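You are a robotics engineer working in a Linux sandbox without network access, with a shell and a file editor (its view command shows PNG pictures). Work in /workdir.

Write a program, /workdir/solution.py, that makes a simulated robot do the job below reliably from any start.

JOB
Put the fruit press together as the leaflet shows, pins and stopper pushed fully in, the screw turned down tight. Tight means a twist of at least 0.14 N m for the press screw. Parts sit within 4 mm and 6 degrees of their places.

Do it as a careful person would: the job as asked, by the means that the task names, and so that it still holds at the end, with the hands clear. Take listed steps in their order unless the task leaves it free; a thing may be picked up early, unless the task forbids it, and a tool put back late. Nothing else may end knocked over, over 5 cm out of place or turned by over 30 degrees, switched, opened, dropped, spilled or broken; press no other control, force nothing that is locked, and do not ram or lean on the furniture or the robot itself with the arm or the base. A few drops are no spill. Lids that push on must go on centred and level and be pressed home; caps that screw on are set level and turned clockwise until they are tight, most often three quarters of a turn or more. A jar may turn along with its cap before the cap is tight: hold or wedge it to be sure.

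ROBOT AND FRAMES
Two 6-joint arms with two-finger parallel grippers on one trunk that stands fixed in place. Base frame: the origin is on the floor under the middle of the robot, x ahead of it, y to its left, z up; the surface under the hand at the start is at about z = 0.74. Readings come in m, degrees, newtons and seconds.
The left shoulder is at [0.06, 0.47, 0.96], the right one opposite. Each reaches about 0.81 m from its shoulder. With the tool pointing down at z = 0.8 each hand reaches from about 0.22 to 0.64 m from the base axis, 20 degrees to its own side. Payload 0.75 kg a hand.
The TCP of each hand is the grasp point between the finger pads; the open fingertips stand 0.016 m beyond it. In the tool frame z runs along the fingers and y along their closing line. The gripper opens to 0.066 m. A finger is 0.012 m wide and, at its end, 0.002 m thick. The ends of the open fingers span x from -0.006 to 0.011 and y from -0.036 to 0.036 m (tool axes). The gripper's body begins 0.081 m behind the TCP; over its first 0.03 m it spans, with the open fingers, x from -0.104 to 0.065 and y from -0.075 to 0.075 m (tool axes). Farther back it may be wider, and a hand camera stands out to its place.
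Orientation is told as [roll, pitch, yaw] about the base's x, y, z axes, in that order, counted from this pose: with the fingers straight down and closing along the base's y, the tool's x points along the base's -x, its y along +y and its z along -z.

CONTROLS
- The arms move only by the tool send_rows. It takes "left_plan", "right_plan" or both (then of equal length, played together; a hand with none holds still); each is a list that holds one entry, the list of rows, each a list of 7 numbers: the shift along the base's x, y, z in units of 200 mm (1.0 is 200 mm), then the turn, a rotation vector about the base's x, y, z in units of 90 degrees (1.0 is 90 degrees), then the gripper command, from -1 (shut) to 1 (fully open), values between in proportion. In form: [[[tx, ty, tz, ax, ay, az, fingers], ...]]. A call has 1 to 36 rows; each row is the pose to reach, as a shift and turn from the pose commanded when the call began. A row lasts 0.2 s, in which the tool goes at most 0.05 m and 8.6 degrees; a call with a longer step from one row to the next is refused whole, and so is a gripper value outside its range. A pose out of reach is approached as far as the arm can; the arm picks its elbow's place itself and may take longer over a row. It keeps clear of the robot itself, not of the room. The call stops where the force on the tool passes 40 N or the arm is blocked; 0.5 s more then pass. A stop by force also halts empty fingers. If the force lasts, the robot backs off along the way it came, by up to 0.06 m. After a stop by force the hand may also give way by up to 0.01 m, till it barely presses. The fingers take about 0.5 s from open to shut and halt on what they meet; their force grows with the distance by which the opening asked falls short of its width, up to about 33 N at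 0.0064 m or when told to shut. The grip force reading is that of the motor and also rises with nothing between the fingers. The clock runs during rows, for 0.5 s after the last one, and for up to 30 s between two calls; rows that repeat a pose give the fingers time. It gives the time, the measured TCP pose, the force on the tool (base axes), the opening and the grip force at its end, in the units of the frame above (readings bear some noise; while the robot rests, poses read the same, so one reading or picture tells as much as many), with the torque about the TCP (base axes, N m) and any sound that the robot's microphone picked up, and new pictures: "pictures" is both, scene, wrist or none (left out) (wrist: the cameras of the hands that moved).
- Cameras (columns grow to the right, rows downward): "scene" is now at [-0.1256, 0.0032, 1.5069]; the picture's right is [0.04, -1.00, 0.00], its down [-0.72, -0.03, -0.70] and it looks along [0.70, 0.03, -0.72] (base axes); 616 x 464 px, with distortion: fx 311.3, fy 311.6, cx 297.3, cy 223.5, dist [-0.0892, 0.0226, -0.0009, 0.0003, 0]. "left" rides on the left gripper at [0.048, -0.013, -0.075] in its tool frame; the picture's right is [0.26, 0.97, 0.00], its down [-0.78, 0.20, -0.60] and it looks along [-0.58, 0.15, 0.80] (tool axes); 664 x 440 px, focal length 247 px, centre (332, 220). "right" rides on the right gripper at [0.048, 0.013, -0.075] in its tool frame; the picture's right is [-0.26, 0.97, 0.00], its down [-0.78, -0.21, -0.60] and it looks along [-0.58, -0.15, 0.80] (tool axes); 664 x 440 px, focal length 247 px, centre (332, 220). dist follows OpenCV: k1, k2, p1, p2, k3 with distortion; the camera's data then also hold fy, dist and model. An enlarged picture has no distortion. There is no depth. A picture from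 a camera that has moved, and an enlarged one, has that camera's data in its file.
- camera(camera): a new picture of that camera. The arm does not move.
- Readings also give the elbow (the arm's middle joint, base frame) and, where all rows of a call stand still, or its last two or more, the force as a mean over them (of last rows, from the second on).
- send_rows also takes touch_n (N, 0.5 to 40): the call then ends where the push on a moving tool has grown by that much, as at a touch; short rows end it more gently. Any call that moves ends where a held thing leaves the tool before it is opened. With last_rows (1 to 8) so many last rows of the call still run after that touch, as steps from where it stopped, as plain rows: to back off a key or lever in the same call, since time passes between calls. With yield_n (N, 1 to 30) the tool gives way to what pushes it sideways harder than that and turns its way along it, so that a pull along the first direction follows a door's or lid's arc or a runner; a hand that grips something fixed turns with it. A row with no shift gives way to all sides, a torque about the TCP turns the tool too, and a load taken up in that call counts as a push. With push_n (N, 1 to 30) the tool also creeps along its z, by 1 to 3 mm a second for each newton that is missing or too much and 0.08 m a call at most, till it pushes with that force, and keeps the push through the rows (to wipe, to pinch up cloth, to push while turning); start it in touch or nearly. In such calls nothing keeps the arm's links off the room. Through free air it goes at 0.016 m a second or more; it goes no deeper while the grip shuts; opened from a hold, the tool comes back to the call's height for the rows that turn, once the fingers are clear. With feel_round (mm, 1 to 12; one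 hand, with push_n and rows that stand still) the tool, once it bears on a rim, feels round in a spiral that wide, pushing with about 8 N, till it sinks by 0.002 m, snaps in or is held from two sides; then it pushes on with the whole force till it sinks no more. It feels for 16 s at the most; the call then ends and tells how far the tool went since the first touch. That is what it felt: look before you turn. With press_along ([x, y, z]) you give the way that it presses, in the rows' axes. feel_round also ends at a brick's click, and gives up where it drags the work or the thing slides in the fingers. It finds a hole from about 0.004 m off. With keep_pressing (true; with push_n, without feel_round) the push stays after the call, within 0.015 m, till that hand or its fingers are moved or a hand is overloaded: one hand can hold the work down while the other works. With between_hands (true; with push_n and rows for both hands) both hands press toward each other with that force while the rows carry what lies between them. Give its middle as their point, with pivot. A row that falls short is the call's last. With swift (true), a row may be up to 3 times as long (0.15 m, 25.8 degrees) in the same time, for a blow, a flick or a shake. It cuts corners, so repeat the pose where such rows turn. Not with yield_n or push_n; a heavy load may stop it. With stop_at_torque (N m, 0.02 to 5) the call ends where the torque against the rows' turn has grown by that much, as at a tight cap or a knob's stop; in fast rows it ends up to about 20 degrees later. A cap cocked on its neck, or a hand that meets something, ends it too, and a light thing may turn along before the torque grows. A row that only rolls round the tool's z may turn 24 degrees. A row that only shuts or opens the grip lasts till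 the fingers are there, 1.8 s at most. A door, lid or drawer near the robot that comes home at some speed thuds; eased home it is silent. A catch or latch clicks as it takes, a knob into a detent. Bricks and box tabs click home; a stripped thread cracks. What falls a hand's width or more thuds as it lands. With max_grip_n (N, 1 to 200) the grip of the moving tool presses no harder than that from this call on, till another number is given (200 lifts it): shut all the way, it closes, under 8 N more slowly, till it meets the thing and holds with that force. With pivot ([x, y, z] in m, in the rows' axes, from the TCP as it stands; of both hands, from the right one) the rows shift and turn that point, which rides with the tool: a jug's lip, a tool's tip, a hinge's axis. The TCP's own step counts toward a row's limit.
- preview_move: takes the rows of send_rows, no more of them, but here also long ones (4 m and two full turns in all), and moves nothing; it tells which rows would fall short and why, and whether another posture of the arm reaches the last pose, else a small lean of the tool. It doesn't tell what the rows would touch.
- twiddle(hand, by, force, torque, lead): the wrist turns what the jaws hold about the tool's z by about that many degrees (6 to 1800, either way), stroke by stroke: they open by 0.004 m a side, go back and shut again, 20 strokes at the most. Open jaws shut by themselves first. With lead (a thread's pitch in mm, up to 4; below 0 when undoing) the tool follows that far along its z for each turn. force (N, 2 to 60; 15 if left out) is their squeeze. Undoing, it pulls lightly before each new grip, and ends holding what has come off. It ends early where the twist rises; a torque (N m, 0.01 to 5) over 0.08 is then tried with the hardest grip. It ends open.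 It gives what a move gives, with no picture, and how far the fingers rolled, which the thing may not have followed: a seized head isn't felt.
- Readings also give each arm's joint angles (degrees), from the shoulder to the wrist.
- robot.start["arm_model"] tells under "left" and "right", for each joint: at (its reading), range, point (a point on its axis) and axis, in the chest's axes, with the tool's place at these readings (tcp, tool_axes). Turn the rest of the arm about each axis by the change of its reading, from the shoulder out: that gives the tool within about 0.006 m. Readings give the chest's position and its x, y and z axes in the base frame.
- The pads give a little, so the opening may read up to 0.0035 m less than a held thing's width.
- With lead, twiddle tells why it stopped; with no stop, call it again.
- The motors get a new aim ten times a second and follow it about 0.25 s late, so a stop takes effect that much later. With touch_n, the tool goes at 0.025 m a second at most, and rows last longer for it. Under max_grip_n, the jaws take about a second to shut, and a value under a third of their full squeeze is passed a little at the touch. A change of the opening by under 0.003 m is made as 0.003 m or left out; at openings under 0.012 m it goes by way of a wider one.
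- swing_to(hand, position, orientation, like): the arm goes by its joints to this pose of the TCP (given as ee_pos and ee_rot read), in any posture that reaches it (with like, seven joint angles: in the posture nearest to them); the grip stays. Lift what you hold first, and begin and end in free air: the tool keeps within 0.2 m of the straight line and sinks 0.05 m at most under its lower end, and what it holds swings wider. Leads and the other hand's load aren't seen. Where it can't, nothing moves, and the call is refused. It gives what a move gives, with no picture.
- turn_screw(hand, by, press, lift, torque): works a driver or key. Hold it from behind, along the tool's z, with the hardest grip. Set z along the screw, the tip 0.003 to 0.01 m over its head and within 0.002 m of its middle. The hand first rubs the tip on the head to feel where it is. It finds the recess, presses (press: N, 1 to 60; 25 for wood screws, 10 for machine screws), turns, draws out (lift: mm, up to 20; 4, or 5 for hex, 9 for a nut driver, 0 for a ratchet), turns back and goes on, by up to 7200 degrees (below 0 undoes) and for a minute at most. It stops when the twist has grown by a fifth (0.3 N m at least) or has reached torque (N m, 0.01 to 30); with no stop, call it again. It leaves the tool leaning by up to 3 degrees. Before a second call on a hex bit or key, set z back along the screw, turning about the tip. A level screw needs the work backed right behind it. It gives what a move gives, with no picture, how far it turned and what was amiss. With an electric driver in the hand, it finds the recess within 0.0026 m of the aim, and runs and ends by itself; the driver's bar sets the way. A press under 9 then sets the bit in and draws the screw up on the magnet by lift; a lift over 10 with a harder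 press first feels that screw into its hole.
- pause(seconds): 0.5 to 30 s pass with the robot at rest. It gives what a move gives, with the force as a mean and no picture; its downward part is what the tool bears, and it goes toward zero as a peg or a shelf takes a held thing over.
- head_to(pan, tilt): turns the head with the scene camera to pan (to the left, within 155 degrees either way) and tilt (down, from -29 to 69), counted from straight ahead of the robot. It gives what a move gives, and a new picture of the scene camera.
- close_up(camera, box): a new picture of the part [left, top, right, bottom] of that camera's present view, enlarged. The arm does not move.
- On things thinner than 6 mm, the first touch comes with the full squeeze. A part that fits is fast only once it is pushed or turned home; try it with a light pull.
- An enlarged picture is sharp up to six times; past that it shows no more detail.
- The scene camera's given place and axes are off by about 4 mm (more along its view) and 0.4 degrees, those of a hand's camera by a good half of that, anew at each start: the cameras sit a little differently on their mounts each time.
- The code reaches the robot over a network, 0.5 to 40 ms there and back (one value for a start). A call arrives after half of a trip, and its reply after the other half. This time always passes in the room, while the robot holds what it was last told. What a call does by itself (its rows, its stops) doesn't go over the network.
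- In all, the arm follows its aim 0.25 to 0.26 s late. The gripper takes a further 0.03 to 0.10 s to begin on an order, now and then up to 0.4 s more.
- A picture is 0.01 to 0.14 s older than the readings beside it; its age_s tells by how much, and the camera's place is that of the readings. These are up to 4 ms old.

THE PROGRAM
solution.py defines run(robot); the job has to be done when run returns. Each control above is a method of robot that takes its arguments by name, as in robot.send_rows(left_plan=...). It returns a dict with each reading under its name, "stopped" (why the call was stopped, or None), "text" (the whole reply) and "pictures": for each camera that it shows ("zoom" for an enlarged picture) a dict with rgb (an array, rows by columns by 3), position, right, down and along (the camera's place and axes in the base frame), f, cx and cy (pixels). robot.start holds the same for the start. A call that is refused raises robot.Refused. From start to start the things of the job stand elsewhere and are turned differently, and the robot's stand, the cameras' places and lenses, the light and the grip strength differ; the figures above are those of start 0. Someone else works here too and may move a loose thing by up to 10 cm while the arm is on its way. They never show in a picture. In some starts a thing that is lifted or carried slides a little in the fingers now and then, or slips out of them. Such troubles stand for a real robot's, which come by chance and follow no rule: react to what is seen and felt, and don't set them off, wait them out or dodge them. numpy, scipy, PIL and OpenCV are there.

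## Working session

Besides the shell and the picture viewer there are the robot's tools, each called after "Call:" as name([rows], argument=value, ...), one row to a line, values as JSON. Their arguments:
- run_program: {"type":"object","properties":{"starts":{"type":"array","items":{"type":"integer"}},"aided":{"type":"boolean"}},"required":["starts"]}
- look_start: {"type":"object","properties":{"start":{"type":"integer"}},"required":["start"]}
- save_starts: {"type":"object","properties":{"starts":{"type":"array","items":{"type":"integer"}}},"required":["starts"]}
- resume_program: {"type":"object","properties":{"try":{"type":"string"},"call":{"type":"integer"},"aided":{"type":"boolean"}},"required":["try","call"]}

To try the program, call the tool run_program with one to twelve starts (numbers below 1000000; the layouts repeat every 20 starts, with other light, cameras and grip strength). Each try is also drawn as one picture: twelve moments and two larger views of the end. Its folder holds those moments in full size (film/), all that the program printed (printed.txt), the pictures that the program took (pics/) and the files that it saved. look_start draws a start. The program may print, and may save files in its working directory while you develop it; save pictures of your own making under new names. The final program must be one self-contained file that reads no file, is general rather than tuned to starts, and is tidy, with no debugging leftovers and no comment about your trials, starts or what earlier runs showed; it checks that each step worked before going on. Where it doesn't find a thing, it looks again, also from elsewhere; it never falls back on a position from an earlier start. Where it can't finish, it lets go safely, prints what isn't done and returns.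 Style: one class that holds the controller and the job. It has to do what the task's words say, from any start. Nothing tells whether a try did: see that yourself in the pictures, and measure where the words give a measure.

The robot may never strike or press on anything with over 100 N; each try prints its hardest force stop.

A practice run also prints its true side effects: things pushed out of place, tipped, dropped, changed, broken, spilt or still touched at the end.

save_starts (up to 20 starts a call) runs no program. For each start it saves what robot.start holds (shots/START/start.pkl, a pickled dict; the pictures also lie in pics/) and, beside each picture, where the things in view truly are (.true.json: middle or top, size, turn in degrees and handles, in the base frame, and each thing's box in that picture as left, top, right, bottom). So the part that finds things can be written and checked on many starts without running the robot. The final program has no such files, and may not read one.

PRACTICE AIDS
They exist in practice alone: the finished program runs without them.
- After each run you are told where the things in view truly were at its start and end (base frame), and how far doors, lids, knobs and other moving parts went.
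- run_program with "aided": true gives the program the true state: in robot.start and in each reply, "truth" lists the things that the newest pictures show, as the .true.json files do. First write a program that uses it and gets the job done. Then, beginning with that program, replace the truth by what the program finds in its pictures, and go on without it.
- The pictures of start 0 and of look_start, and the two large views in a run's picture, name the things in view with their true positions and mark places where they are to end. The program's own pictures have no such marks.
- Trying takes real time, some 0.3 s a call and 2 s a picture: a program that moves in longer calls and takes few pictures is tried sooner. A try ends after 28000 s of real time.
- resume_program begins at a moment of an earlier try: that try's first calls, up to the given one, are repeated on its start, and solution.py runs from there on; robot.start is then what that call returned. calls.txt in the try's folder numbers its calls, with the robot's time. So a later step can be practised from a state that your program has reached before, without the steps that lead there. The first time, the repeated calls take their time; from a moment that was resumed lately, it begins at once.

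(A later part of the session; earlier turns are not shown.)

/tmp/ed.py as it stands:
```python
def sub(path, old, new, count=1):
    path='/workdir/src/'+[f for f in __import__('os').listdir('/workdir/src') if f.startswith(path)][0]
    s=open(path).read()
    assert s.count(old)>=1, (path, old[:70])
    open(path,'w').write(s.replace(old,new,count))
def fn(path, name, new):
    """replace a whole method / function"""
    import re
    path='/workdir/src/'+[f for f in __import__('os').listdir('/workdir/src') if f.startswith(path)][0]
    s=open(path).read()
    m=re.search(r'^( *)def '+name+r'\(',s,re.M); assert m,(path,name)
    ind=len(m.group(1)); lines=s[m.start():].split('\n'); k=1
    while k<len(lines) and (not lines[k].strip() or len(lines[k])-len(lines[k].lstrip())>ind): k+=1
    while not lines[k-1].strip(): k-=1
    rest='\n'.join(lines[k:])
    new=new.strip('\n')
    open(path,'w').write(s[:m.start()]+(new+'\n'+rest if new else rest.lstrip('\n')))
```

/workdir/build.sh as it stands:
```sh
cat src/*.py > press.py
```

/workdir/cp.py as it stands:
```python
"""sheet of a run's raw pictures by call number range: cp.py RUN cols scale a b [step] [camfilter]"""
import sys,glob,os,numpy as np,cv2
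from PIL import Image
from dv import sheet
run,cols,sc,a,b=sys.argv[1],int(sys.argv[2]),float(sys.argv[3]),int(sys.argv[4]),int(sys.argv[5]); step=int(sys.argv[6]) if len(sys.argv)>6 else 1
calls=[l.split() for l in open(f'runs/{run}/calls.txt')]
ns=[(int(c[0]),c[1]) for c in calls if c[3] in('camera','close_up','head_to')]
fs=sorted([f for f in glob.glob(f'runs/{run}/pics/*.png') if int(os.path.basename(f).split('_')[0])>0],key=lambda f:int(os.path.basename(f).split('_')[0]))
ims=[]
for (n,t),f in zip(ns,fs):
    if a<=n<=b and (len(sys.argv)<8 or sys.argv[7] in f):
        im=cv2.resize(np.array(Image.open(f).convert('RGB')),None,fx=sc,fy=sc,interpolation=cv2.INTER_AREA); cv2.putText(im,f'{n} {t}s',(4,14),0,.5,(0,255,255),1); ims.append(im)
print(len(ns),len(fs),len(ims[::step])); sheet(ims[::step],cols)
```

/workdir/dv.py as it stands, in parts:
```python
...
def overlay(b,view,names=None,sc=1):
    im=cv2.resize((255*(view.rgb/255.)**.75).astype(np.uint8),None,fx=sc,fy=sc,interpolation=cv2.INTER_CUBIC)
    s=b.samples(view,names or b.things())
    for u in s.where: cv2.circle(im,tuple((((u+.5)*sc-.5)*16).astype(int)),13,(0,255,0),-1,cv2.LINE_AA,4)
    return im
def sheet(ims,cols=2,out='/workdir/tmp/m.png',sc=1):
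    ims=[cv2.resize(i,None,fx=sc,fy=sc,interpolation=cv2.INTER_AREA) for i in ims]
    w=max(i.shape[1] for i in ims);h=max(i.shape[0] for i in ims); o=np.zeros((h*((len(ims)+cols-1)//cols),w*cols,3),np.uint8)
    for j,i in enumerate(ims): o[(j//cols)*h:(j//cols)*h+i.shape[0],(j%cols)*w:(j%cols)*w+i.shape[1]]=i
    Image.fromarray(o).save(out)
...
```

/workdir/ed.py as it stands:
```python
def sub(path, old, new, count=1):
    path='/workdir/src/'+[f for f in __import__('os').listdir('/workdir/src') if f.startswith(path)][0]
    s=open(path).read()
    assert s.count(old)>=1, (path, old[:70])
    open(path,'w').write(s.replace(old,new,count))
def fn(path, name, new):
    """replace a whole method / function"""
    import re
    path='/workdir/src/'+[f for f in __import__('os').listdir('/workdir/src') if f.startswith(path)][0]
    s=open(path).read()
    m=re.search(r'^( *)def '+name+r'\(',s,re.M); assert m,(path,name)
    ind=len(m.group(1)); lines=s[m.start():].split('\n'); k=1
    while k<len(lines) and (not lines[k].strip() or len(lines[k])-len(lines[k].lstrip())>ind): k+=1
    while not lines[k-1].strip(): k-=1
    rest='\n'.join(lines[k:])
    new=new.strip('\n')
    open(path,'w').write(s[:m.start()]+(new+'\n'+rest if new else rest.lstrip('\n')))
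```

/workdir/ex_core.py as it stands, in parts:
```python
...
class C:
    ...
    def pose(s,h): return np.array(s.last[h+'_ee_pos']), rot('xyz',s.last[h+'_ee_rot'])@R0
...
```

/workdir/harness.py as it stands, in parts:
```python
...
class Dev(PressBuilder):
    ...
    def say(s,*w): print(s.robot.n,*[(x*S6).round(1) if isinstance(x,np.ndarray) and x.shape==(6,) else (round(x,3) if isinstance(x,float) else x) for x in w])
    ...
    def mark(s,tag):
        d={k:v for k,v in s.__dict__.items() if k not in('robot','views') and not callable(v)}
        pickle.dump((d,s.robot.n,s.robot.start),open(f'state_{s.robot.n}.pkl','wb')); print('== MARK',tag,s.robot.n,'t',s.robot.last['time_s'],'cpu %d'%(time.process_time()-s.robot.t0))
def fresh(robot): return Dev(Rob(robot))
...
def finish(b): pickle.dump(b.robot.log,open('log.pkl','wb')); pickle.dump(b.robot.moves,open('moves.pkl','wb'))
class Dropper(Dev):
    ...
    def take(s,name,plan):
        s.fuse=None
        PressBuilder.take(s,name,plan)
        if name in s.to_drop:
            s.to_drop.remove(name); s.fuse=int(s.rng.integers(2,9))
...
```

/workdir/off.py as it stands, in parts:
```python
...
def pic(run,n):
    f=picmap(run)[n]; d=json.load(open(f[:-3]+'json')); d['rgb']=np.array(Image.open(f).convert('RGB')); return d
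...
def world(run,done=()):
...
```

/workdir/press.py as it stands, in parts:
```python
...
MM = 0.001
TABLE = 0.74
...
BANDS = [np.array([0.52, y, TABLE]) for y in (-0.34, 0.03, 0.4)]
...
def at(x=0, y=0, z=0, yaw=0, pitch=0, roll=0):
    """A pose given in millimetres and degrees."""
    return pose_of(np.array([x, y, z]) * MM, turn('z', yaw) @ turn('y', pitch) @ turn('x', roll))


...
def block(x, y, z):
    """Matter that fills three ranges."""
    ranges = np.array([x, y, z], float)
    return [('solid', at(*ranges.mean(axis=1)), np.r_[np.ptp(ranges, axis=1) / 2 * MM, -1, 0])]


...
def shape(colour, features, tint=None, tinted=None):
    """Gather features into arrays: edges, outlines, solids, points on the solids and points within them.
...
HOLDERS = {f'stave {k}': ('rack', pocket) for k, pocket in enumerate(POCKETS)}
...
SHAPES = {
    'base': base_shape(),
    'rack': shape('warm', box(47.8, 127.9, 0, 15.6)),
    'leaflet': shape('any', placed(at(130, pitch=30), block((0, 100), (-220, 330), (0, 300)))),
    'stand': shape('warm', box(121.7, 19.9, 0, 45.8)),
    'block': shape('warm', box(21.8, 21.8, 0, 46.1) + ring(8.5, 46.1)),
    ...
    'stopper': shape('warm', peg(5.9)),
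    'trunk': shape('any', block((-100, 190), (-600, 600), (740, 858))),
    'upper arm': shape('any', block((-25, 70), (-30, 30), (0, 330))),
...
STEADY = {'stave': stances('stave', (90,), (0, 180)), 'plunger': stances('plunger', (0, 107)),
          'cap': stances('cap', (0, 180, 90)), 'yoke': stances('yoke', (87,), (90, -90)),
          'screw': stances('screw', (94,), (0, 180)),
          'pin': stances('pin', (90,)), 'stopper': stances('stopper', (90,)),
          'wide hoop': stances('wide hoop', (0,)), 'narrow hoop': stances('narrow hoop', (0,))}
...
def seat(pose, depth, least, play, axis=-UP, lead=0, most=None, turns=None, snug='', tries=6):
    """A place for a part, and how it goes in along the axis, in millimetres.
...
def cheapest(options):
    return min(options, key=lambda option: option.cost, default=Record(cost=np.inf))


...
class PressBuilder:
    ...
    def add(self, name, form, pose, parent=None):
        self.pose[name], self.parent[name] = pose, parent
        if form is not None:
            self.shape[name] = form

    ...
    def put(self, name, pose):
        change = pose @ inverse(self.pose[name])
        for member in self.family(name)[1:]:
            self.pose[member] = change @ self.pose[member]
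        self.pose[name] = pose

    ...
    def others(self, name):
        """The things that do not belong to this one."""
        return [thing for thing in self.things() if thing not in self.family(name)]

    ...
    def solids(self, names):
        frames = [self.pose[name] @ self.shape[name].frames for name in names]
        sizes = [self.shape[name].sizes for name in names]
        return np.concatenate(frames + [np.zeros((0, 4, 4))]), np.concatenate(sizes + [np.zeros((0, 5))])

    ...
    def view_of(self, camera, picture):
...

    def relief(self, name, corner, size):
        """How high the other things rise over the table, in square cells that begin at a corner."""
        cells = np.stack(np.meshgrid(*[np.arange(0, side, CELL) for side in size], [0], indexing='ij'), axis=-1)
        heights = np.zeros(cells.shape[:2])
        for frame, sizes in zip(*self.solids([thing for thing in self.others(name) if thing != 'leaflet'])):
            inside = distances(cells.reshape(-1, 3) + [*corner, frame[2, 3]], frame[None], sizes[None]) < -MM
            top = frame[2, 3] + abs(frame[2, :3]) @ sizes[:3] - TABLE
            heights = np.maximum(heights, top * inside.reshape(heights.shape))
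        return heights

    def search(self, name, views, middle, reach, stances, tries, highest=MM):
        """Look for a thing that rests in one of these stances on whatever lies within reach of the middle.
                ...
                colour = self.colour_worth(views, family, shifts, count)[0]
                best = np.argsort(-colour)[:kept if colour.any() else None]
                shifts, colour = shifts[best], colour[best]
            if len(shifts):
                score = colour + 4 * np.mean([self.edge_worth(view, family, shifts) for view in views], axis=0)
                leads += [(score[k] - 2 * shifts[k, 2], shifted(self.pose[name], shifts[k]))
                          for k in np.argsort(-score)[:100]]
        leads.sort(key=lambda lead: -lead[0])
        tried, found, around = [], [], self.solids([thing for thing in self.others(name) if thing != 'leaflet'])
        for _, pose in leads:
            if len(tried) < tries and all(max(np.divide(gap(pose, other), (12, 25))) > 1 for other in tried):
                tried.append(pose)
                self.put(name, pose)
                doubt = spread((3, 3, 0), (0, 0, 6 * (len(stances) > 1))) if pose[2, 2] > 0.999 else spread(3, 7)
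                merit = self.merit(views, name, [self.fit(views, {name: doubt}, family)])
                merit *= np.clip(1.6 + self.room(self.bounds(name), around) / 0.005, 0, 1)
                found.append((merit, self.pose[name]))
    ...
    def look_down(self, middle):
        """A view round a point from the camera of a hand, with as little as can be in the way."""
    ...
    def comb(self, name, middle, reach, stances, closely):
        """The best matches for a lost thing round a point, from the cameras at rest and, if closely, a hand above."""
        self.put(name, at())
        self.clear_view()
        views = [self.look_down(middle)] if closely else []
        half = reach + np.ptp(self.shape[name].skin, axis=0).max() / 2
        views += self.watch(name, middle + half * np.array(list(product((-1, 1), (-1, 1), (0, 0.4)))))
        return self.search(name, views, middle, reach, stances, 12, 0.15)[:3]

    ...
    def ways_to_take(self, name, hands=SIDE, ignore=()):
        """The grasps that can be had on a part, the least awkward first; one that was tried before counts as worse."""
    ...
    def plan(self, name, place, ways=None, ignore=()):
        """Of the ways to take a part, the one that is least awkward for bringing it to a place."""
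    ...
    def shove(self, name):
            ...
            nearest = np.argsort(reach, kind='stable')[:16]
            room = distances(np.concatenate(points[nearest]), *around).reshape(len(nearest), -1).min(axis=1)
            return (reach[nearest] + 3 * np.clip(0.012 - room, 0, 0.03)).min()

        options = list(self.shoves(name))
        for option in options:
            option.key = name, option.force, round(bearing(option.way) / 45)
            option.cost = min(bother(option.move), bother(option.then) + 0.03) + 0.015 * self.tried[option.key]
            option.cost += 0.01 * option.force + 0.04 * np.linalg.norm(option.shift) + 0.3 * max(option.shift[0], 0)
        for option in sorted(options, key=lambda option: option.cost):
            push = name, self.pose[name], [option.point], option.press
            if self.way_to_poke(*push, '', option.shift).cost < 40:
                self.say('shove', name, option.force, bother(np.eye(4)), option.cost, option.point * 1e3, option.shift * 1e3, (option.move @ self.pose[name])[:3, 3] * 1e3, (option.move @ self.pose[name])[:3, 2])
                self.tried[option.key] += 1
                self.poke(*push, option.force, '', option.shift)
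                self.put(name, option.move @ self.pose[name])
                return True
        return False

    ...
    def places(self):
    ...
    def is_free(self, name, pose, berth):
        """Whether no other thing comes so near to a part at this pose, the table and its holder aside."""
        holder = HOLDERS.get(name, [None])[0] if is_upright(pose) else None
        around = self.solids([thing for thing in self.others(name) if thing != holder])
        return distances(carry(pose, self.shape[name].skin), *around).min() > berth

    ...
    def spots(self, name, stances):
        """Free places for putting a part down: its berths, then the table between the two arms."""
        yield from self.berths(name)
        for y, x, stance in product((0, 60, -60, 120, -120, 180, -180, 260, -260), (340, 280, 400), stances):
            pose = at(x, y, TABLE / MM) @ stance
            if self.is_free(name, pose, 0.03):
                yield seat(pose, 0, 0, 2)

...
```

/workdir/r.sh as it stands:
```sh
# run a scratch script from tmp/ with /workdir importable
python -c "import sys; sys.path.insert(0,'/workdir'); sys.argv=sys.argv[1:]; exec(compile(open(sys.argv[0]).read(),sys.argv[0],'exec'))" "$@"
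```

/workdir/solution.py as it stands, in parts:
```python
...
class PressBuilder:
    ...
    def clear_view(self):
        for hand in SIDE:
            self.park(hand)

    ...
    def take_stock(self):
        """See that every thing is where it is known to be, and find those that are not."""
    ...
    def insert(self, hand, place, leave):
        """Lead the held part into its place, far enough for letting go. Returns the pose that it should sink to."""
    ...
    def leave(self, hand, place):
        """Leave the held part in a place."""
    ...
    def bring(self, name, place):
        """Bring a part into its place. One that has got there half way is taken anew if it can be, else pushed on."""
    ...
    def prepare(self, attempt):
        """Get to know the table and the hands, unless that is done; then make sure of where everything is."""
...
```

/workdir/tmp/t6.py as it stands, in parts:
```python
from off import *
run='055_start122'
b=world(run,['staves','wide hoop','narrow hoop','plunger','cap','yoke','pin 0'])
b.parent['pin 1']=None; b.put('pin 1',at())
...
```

View /workdir/tmp/m.png

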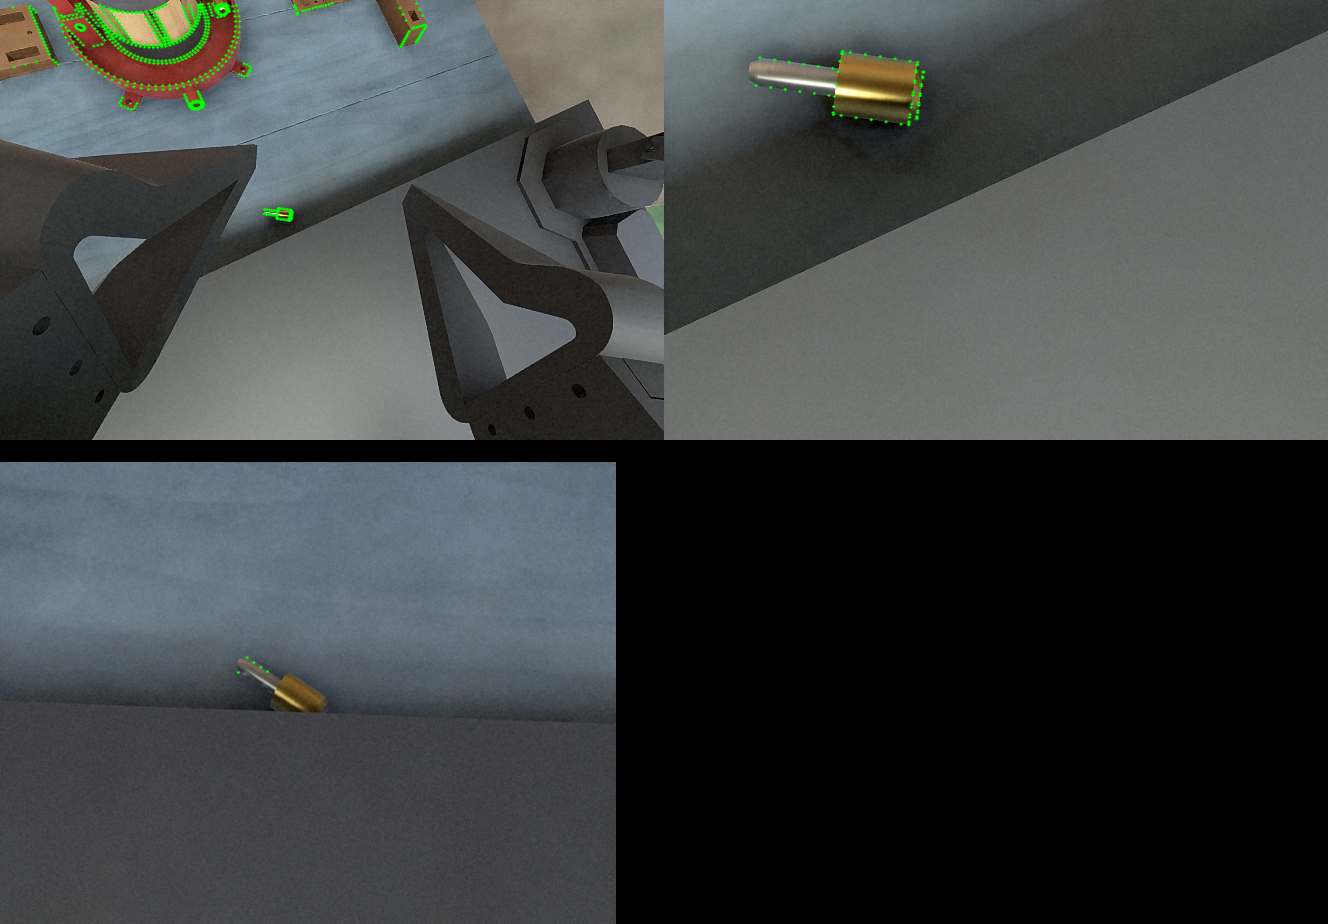

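```bash
cd /workdir; cat >> tmp/t6.py <<'EOF'
np.set_printoptions(precision=4)
def edge_pts(v,cols,r0,r1):
    g=v.image.sum(axis=2); out=[]
    for c in cols:
        col=cv2.GaussianBlur(g[:,c-3:c+4].mean(axis=1)[:,None],(0,0),1)[:,0]; dd=abs(np.gradient(col)); k=r0(c)+np.argmax(dd[r0(c):r1(c)]); out.append((c,k))
    return out
def plane(v,pts):
    e=b.pose[v.eye]; R=np.array([e[:3,:3]@np.r_[(np.array(p)-v.centre)/v.f,1] for p in pts]); n=np.linalg.svd(R)[2][-1]; return n,n@e[:3,3]
P=[plane(s,edge_pts(s,(20,100,200,400,500,600),lambda c:int(232+c*22/616),lambda c:int(245+c*22/616))),plane(z,edge_pts(z,(20,100,200,400,500,600),lambda c:int(328-c*305/663),lambda c:int(343-c*305/663)))]
for y in (-.1,0,.1):
    A=np.array([[n[0],n[2]] for n,_ in P]); print(y,np.linalg.solve(A,[c-n[1]*y for n,c in P]))
print(b.pose['base'][:3,3])
EOF
sh r.sh tmp/t6.py | tail -4; python cp.py 055_start125 3 0.7 395 470 3; grep -n "BANDS" src/*.py | cut -c1-140
```

```text
-0.1 [0.1826 0.8382]
0 [0.1827 0.8385]
0.1 [0.1828 0.8389]
[0.592  0.0541 0.74  ]
890 890 20
src/a_geometry.py:21:BANDS = [np.array([0.52, y, TABLE]) for y in (-0.34, 0.03, 0.4)]
src/e_survey.py:70:        views = [self.look_about(middle) for middle in BANDS]
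src/e_survey.py:73:            matches = [match for view, middle in zip(views, BANDS)
src/e_survey.py:75:            merit, pose = max(matches, key=lambda match: match[0], default=(0, shifted(at(), BANDS[1])))
src/e_survey.py:125:                                                 (BANDS, 0.19, steady, False), (BANDS, 0.19, propped, False),
src/e_survey.py:126:                                                 ([near], 0.12, steady + propped, True), (BANDS, 0.19, steady, True)):
src/e_survey.py:166:        overview = [self.look_about(middle) for middle in BANDS]
```

View /workdir/tmp/m.png

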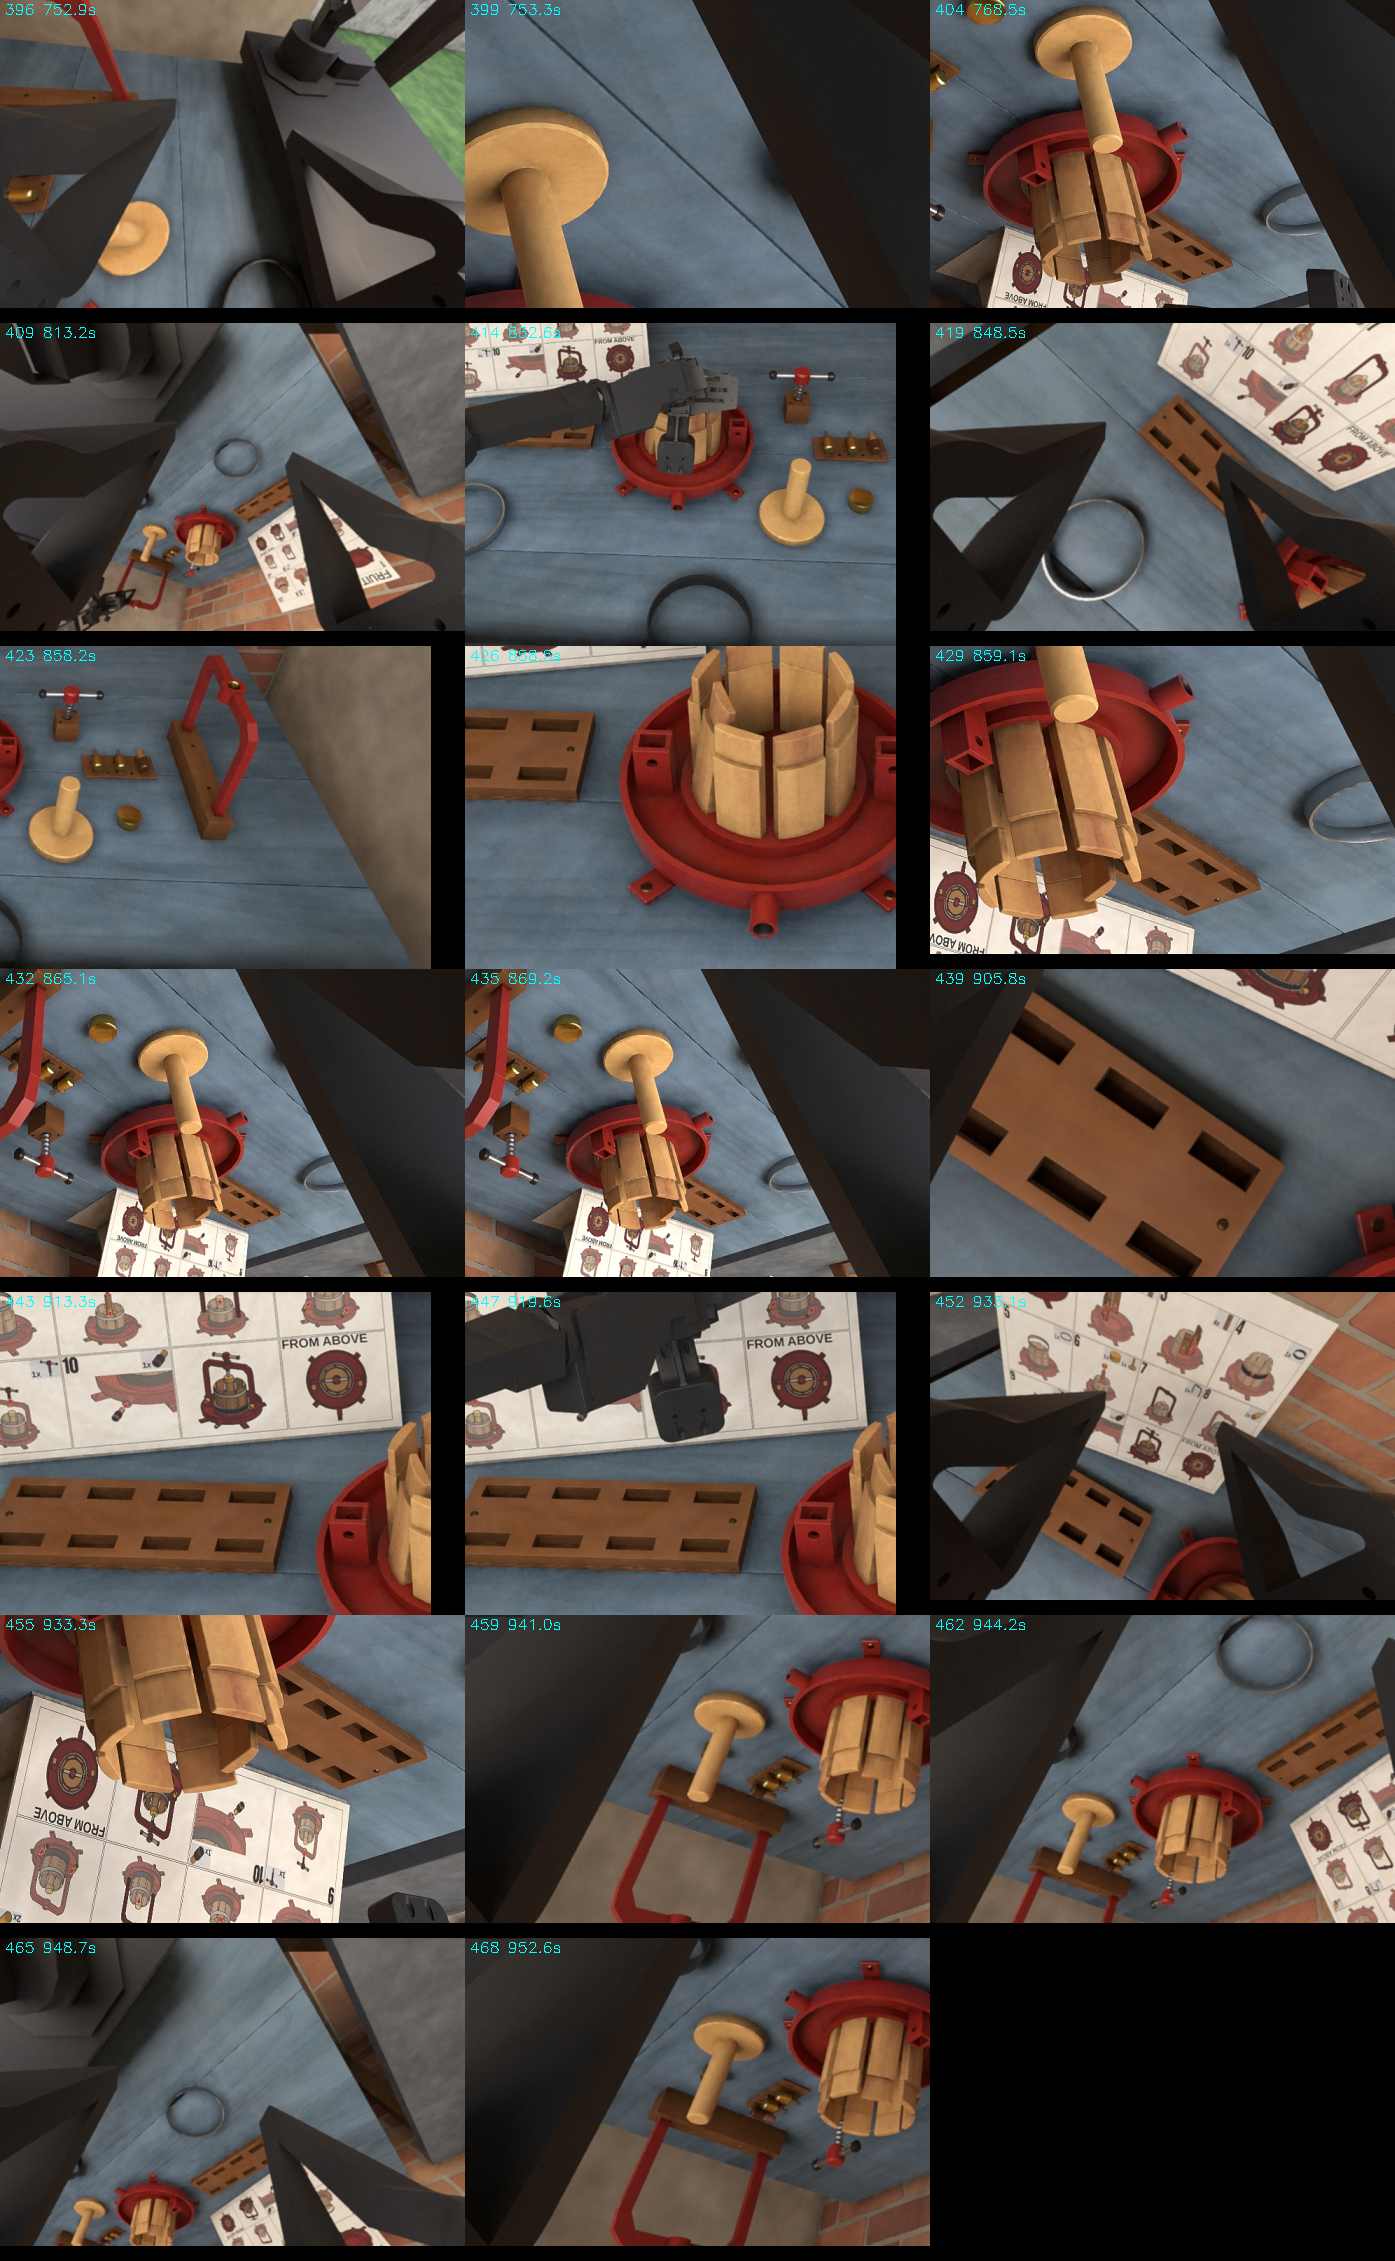

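```bash
cd /workdir; cat > tmp/x.py <<'EOF'
from ed import *
sub('a',"block((-100, 190), (-600, 600), (740, 858))","block((-100, 181), (-600, 600), (740, 841))")
sub('a',"BANDS = [np.array([0.52, y, TABLE]) for y in (-0.34, 0.03, 0.4)]\n","BANDS = [np.array([0.52, y, TABLE]) for y in (-0.34, 0.03, 0.4)]\nAREAS = BANDS + [np.array([0.26, y, TABLE]) for y in (-0.34, 0.03, 0.4)]\n")
sub('c',"""        heights = np.zeros(cells.shape[:2])
        for frame, sizes in zip(*self.solids([thing for thing in self.others(name) if thing != 'leaflet'])):
""","""        heights, props = np.zeros(cells.shape[:2]), set(self.others(name)) - {'leaflet', 'trunk'}
        for frame, sizes in zip(*self.solids(props)):
""")
sub('e',"""                                                 (BANDS, 0.19, steady, False), (BANDS, 0.19, propped, False),
                                                 ([near], 0.12, steady + propped, True), (BANDS, 0.19, steady, True)):""","""                                                 (AREAS, 0.19, steady, False), (BANDS, 0.19, propped, False),
                                                 ([near], 0.12, steady + propped, True), (AREAS, 0.19, steady, True)):""")
sub('e',"views = [self.look_down(middle)] if closely else []","views = [self.look_down(middle + self.random.uniform(-0.05, 0.05, 3) * (1, 1, 0))] if closely else []")
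sub('f',"""            option.cost += 0.01 * option.force + 0.04 * np.linalg.norm(option.shift) + 0.3 * max(option.shift[0], 0)
""","""            option.cost += 0.01 * option.force + 0.04 * np.linalg.norm(option.shift)
            option.cost += 0.3 * max(option.shift[0], 0) * (option.point[0] > 0.5)
""")
EOF
sh r.sh tmp/x.py; sh build.sh; cat > tmp/t7.py <<'EOF'
from off import *
import time
run='055_start122'
b=world(run,['staves','wide hoop','narrow hoop','plunger','cap','yoke','pin 0']); b.say=print
b.parent['pin 1']=None; b.put('pin 1',at()); b.strayed.add('pin 1')
b.put('trunk',np.eye(4)); b.shape['trunk']=SHAPES['trunk']
for n in (733,739):
    s=b.view_of('scene',pic(run,n))
    for m,p in b.search('pin 1',[s],np.array([.34,0,TABLE]),.19,STEADY['pin'],12,.15)[:3]: print(n,round(m,2),p[:3,3].round(3),p[:3,2].round(2))
st=[s for s in STEADY['pin'] if abs(s[2,2])<.5]
place=b.places()['pin 1']
for x in (205,220,235,250):
    row=[]
    for k in range(0,len(st),4):
        b.put('pin 1',at(x,10,TABLE/MM)@st[k]); row.append('%.0f/%.0f'%(cheapest(b.ways_to_take('pin 1')).cost,b.plan('pin 1',place).cost))
    print(x,row)
# hand-over spots
b.put('pin 1',b.pose['cradle']@HOLDERS['pin 1'][1]); known=b.pose['pin 1']; ways=b.ways_to_take('pin 1')
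stances=[stance for stance in STEADY['pin'] if abs(stance[1, 2]) < 0.01 and stance[2, 2] > -0.9]
for x,y in ((340,0),(370,0),(385,0),(400,0),(370,-30),(385,-30)):
    for stance in stances:
        pose=at(x,y,TABLE/MM)@stance; b.put('pin 1',known)
        free=b.is_free('pin 1',pose,.03); first=b.plan('pin 1',seat(pose,0,0,2),ways); b.put('pin 1',pose)
        print(x,y,stance[:3,2].round(1),free,round(first.cost,1),round(b.plan('pin 1',place).cost,1))
EOF
cat > tmp/t8.py <<'EOF'
from off import *
run='055_start125'
b=world(run,['staves']); b.say=print
b.shape['trunk']=SHAPES['trunk']; name='wide hoop'; b.strayed.add(name)
s=b.view_of('scene',pic(run,414))
r=b.search(name,[s],AREAS[4],.19,STEADY[name],12,.15)[:3]
for m,p in r: print(round(m,2),p[:3,3].round(3),p[:3,2].round(2))
b.put(name,r[0][1]); print('take',cheapest(b.ways_to_take(name)).cost,'plan',b.plan(name,b.places()[name]).cost)
EOF
(sh r.sh tmp/t8.py > tmp/t8.out 2>&1 &); sh r.sh tmp/t7.py; cat tmp/t8.out
```

```text
733 0.49 [0.24 0.02 0.75] [0.53 0.85 0.03]
733 0.46 [0.23 0.03 0.75] [0.06 1.   0.03]
733 0.4 [ 0.23 -0.02  0.75] [ 0.22 -0.97 -0.07]
739 0.64 [0.24 0.02 0.75] [0.54 0.84 0.02]
739 0.32 [0.22 0.02 0.75] [-0.02  1.   -0.06]
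739 0.31 [0.21 0.01 0.75] [-0.96  0.26 -0.05]
205 ['1/inf', '6/inf', '6/inf', '1/1', '6/317', '6/inf']
220 ['1/8', '5/inf', '2/9', '1/1', '2/2', '5/inf']
235 ['1/8', '3/8', '2/3', '1/1', '2/2', '3/11']
250 ['1/8', '1/8', '1/3', '1/1', '1/1', '1/11']
340 0 [1. 0. 0.] True 0.9 1.4
340 0 [-1.  0.  0.] True 1.2 2.6
370 0 [1. 0. 0.] True 0.9 1.4
370 0 [-1.  0.  0.] True 1.8 2.8
385 0 [1. 0. 0.] True 0.9 1.4
385 0 [-1.  0.  0.] True 3.2 3.8
400 0 [1. 0. 0.] True 0.9 1.4
400 0 [-1.  0.  0.] True 4.3 4.6
370 -30 [1. 0. 0.] True 0.9 1.4
370 -30 [-1.  0.  0.] True 1.0 5.6
385 -30 [1. 0. 0.] True 0.9 1.4
385 -30 [-1.  0.  0.] True 1.4 7.3
0.33 [0.28 0.   0.74] [0. 0. 1.]
0.09 [0.25 0.   0.74] [0. 0. 1.]
0.08 [0.25 0.   0.74] [0. 0. 1.]
take 0.0 plan 0.0
```

```bash
cd /workdir; cat > tmp/x.py <<'EOF'
from ed import *
sub('c',"""        heights, props = np.zeros(cells.shape[:2]), set(self.others(name)) - {'leaflet', 'trunk'}
        for frame, sizes in zip(*self.solids(props)):
""","""        heights = np.zeros(cells.shape[:2])
        for frame, sizes in zip(*self.props(name)):
""")
sub('c',"""    def relief(self, name, corner, size):""","""    def props(self, name):
        \"\"\"The solids that a thing can rest on or against. The leaflet and the trunk are known only roughly.\"\"\"
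        return self.solids([thing for thing in self.others(name) if thing not in ('leaflet', 'trunk')])

    def relief(self, name, corner, size):""")
sub('c',"tried, found, around = [], [], self.solids([thing for thing in self.others(name) if thing != 'leaflet'])","tried, found, around = [], [], self.props(name)")
sub('g',"(340, 280, 400), stances)","(375, 330, 285), stances)")
EOF
sh r.sh tmp/x.py; sh build.sh; cat >> tmp/t8.py <<'EOF'
print(b.pose['base'][:3,3]); sheet([overlay(b,s)],1)
EOF
sh r.sh tmp/t8.py; cat tmp/sol_dropB.py; sed -n 80,140p harness.py
```

```text
0.76 [0.25 0.   0.74] [0. 0. 1.]
0.75 [0.25 0.   0.74] [0. 0. 1.]
0.41 [0.26 0.   0.74] [0. 0. 1.]
take 0.0 plan 0.0
[0.58 0.04 0.74]
import sys; sys.path.insert(0,'/workdir')
from harness import *
def run(robot):
    out=sys.stdout; sys.stdout=open('out.txt','w',buffering=1)
    b=dropper(robot,lambda r:['plunger','cap','pin 0','pin 1','screw','stopper'],True)
    b.tighten=lambda:setattr(b,'tight',True); b.stand_yoke_up=lambda:None
    press.ATTEMPTS=4
    try:
        for _ in range(4):
            b.build()
            left=[n for n in press.STEPS if n not in b.done]
            if not left or left[0]=='yoke' or b.lost or any(a.holds for a in b.arms.values()): break
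            print('SKIP',left[0]); press.STEPS=tuple(n for n in press.STEPS if n!=left[0] and (n,left[0])!=('cap','plunger'))
    except Exception: traceback.print_exc(limit=-3,file=sys.stdout); b.mark('fail')
    finish(b); sys.stdout=out
            b.pose[n]=b.pose[n]@at(z=35)
            if not isinstance(b.done,list) and n in b.done: b.done[n].pose=b.done[n].pose@at(z=35)
    if isinstance(b.done,list): b.done={n:(b.places()[n] if n in b.places() else b.slots()[k]) for k,n in enumerate(b.done)}
    for n,p in b.places().items():
        if n not in b.done and b.shortfall(n,p)[1]<6 and abs(b.shortfall(n,p)[0])<6: b.done[n]=p
    for h,a in b.arms.items():
        for f in (1,-1): b.shape[f'{h} finger {f}']=finger_shape(f)
        b.shape[h]=hand_shape(SIDE[h]); b.shape[h+' upper arm']=SHAPES['upper arm']; b.shape[h+' forearm']=SHAPES['forearm']
        if h+' grip' not in b.pose: b.add(h+' grip',None,b.pose[h],h)
        a.__dict__.setdefault('adrift',False); a.__dict__.setdefault('post',None); a.__dict__.setdefault("way_back",UP); a.__dict__.setdefault('held_width',a.width)
        if a.trim.ndim>1: a.trim=a.trim[0]*.3
    return b
def finish(b): pickle.dump(b.robot.log,open('log.pkl','wb')); pickle.dump(b.robot.moves,open('moves.pkl','wb'))
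class Dropper(Dev):
    """practice only: lets chosen parts fall while they are carried, to exercise the recovery"""
    fuse=None; to_drop=()
    def take(s,name,plan):
        s.fuse=None
        PressBuilder.take(s,name,plan)
        if name in s.to_drop:
            s.to_drop.remove(name); s.fuse=int(s.rng.integers(2,9))
    def send(s,hand,aims):
        arm=s.arms[hand]
        if s.fuse is None or not arm.holds: return PressBuilder.send(s,hand,aims)
        k=min(s.fuse,max(len(aims)-8,1)); s.fuse=None
        PressBuilder.send(s,hand,aims[:k])
        name=arm.holds
        if not name: return False
        s.say('INJECT',name,'row',k,s.pose[name][:3,3])
        arm.holds=None; s.parent[name]=None; s.put(name,s.grounded(name,s.pose[name])); s.lost.add(name); s.strayed.add(name)
        s.set_fingers(hand,max(arm.width+0.008,0.0125))
        raise RuntimeError(f'the {name} has slipped out of the fingers')
def dropper(robot,names,skip=False):
    b=Dropper(Rob(robot)); b.rng=np.random.default_rng(int(time.time()*1e3)%10**6); b.to_drop=list(names(b.rng))
    if skip:
        press.STEPS=press.STEPS[2:]; b.set_staves=lambda:None; b.straighten=lambda:None
    return b
```

```bash
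cd /workdir; cat > tmp/sol_near.py <<'EOF'
import sys; sys.path.insert(0,'/workdir')
import harness
from harness import *
harness.LIMIT=420
def run(robot):
    out=sys.stdout; sys.stdout=open('out.txt','w',buffering=1)
    b=fresh(robot); rng=np.random.default_rng(int(time.time()*1e3)%10**6)
    def carry_to(name,pose):
        spot=seat(pose,0,0,2); plan=b.plan(name,spot); b.say('TO',name,pose[:3,3],pose[:3,2],plan.cost)
        b.take(name,plan); b.leave(plan.hand,spot)
    def retry(f):
        for k in range(3):
            try:
                if k: b.prepare(k)
                return f()
            except (RuntimeError,ValueError,robot.Refused) as m: print('Mishap:',m)
    try:
        b.prepare(0)
        retry(lambda:b.bring('yoke',b.places()['yoke']))
        st=[s for s in STEADY['pin'] if abs(s[2,2])<.5]
        for _ in range(20):
            pose=at(rng.uniform(212,235),rng.uniform(-60,40),TABLE/MM)@st[rng.integers(len(st))]
            if b.plan('pin 1',seat(pose,0,0,2)).cost<15: break
        retry(lambda:carry_to('pin 1',pose))
        b.put('pin 1',at(340,0,TABLE/MM)@st[0]); b.lost.add('pin 1'); b.mark('hidden')
        retry(lambda:(b.take_stock(),b.bring('pin 1',b.places()['pin 1'])))
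        home=b.pose['wide hoop']
        retry(lambda:carry_to('wide hoop',at(260,rng.uniform(0,100),TABLE/MM)))
        b.put('wide hoop',at(560,60,TABLE/MM)); b.lost.add('wide hoop'); b.mark('hidden')
        retry(lambda:(b.take_stock(),carry_to('wide hoop',home)))
        b.clear_view()
    except Exception: traceback.print_exc(limit=-3,file=sys.stdout); b.mark('fail')
    finish(b); sys.stdout=out
EOF
cp tmp/sol_near.py solution.py
```

```text
(no output)
```

Call:
run_program(starts=[122,125,119])

```text
start 122: the program ran to its end; ended at 1021 s after 517 calls; force stops 0; side effects: none; picture: runs/056_start122/film.png
truly, at the start (base frame, m): basket stave middle [0.6, 0.441, 0.801], turned -90.0 degrees; basket stave middle [0.6, 0.377, 0.801], turned -90.0 degrees; basket stave middle [0.6, 0.313, 0.801], turned -90.0 degrees; basket stave middle [0.6, 0.249, 0.801], turned -90.0 degrees; basket stave middle [0.66, 0.441, 0.801], turned -90.0 degrees; basket stave middle [0.66, 0.377, 0.801], turned -90.0 degrees; basket stave middle [0.66, 0.313, 0.801], turned -90.0 degrees; basket stave middle [0.66, 0.249, 0.801], turned -90.0 degrees; wide black hoop middle [0.388, 0.176, 0.753], turned -123.0 degrees; narrow bright hoop middle [0.369, 0.376, 0.748], turned -92.0 degrees; press plunger middle [0.479, -0.166, 0.807], turned -107.0 degrees; thrust cap middle [0.51, -0.297, 0.75], turned -98.0 degrees; press yoke middle [0.565, -0.385, 0.856], turned 0.0 degrees; yoke pin middle [0.601, -0.213, 0.761], turned -90.0 degrees; yoke pin middle [0.595, -0.256, 0.761], turned -85.0 degrees; spout stopper middle [0.601, -0.297, 0.761], turned -90.0 degrees
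truly, at the end (base frame, m): basket stave middle [0.6, 0.441, 0.801], turned -90.0 degrees; basket stave middle [0.6, 0.377, 0.801], turned -90.0 degrees; basket stave middle [0.6, 0.313, 0.801], turned -90.0 degrees; basket stave middle [0.6, 0.249, 0.801], turned -90.0 degrees; basket stave middle [0.66, 0.441, 0.801], turned -90.0 degrees; basket stave middle [0.66, 0.377, 0.801], turned -90.0 degrees; basket stave middle [0.66, 0.313, 0.801], turned -90.0 degrees; basket stave middle [0.66, 0.249, 0.801], turned -90.0 degrees; wide black hoop middle [0.252, 0.038, 0.753], turned -47.0 degrees; narrow bright hoop middle [0.369, 0.376, 0.748], turned -92.0 degrees; press plunger middle [0.479, -0.166, 0.807], turned -107.0 degrees; thrust cap middle [0.51, -0.297, 0.75], turned -98.0 degrees; press yoke middle [0.586, 0.05, 0.876], turned 90.0 degrees; yoke pin middle [0.601, -0.213, 0.761], turned -90.0 degrees; yoke pin middle [0.572, 0.147, 0.799], turned -85.0 degrees; spout stopper middle [0.601, -0.297, 0.761], turned -90.0 degrees

start 125: the program ran to its end; ended at 552 s after 291 calls; force stops 0; side effects: none; picture: runs/056_start125/film.png
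truly, at the start (base frame, m): basket stave middle [0.6, 0.441, 0.801], turned -90.0 degrees; basket stave middle [0.6, 0.377, 0.801], turned -90.0 degrees; basket stave middle [0.6, 0.313, 0.801], turned -90.0 degrees; basket stave middle [0.6, 0.249, 0.801], turned -90.0 degrees; basket stave middle [0.66, 0.441, 0.801], turned -90.0 degrees; basket stave middle [0.66, 0.377, 0.801], turned -90.0 degrees; basket stave middle [0.66, 0.313, 0.801], turned -90.0 degrees; basket stave middle [0.66, 0.249, 0.801], turned -90.0 degrees; wide black hoop middle [0.391, 0.148, 0.753], turned -109.0 degrees; narrow bright hoop middle [0.414, 0.398, 0.748], turned -128.0 degrees; press plunger middle [0.44, -0.134, 0.807], turned -71.0 degrees; thrust cap middle [0.475, -0.252, 0.75], turned -108.0 degrees; press yoke middle [0.565, -0.385, 0.856], turned 0.0 degrees; yoke pin middle [0.601, -0.213, 0.761], turned -90.0 degrees; yoke pin middle [0.601, -0.255, 0.761], turned -90.0 degrees; spout stopper middle [0.601, -0.297, 0.761], turned -90.0 degrees
truly, at the end (base frame, m): basket stave middle [0.6, 0.441, 0.801], turned -90.0 degrees; basket stave middle [0.6, 0.377, 0.801], turned -90.0 degrees; basket stave middle [0.6, 0.313, 0.801], turned -90.0 degrees; basket stave middle [0.6, 0.249, 0.801], turned -90.0 degrees; basket stave middle [0.66, 0.441, 0.801], turned -90.0 degrees; basket stave middle [0.66, 0.377, 0.801], turned -90.0 degrees; basket stave middle [0.66, 0.313, 0.801], turned -90.0 degrees; basket stave middle [0.66, 0.249, 0.801], turned -90.0 degrees; wide black hoop middle [0.262, 0.075, 0.753], turned -35.0 degrees; narrow bright hoop middle [0.414, 0.398, 0.748], turned -128.0 degrees; press plunger middle [0.44, -0.134, 0.807], turned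 -71.0 degrees; thrust cap middle [0.475, -0.252, 0.75], turned -108.0 degrees; press yoke middle [0.585, 0.049, 0.876], turned 90.0 degrees; yoke pin middle [0.601, -0.213, 0.761], turned -90.0 degrees; yoke pin middle [0.572, 0.147, 0.799], turned -89.0 degrees; spout stopper middle [0.601, -0.297, 0.761], turned -90.0 degrees

start 119: the program ran to its end; ended at 587 s after 307 calls; force stops 0; side effects: none; picture: runs/056_start119/film.png
truly, at the start (base frame, m): basket stave middle [0.6, 0.441, 0.801], turned -90.0 degrees; basket stave middle [0.6, 0.377, 0.801], turned -90.0 degrees; basket stave middle [0.6, 0.313, 0.801], turned -90.0 degrees; basket stave middle [0.6, 0.249, 0.801], turned -90.0 degrees; basket stave middle [0.66, 0.441, 0.801], turned -90.0 degrees; basket stave middle [0.66, 0.377, 0.801], turned -90.0 degrees; basket stave middle [0.66, 0.313, 0.801], turned -90.0 degrees; basket stave middle [0.66, 0.249, 0.801], turned -90.0 degrees; wide black hoop middle [0.47, 0.242, 0.753], turned -104.0 degrees; narrow bright hoop middle [0.471, 0.492, 0.748], turned -92.0 degrees; press plunger middle [0.512, -0.115, 0.807], turned -105.0 degrees; thrust cap middle [0.488, -0.272, 0.75], turned -96.0 degrees; press yoke middle [0.565, -0.385, 0.856], turned 0.0 degrees; yoke pin middle [0.601, -0.213, 0.761], turned -90.0 degrees; yoke pin middle [0.601, -0.255, 0.761], turned -90.0 degrees; spout stopper middle [0.601, -0.297, 0.761], turned -90.0 degrees
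truly, at the end (base frame, m): basket stave middle [0.6, 0.441, 0.801], turned -90.0 degrees; basket stave middle [0.6, 0.377, 0.801], turned -90.0 degrees; basket stave middle [0.6, 0.313, 0.801], turned -90.0 degrees; basket stave middle [0.6, 0.249, 0.801], turned -90.0 degrees; basket stave middle [0.66, 0.441, 0.801], turned -90.0 degrees; basket stave middle [0.66, 0.377, 0.801], turned -90.0 degrees; basket stave middle [0.66, 0.313, 0.801], turned -90.0 degrees; basket stave middle [0.66, 0.249, 0.801], turned -90.0 degrees; wide black hoop middle [0.255, 0.031, 0.753], turned -104.0 degrees; narrow bright hoop middle [0.471, 0.492, 0.748], turned -92.0 degrees; press plunger middle [0.512, -0.115, 0.807], turned -105.0 degrees; thrust cap middle [0.488, -0.272, 0.75], turned -96.0 degrees; press yoke middle [0.585, 0.051, 0.876], turned 90.0 degrees; yoke pin middle [0.601, -0.213, 0.761], turned -90.0 degrees; yoke pin middle [0.572, 0.148, 0.799], turned -91.0 degrees; spout stopper middle [0.601, -0.297, 0.761], turned -90.0 degrees
```

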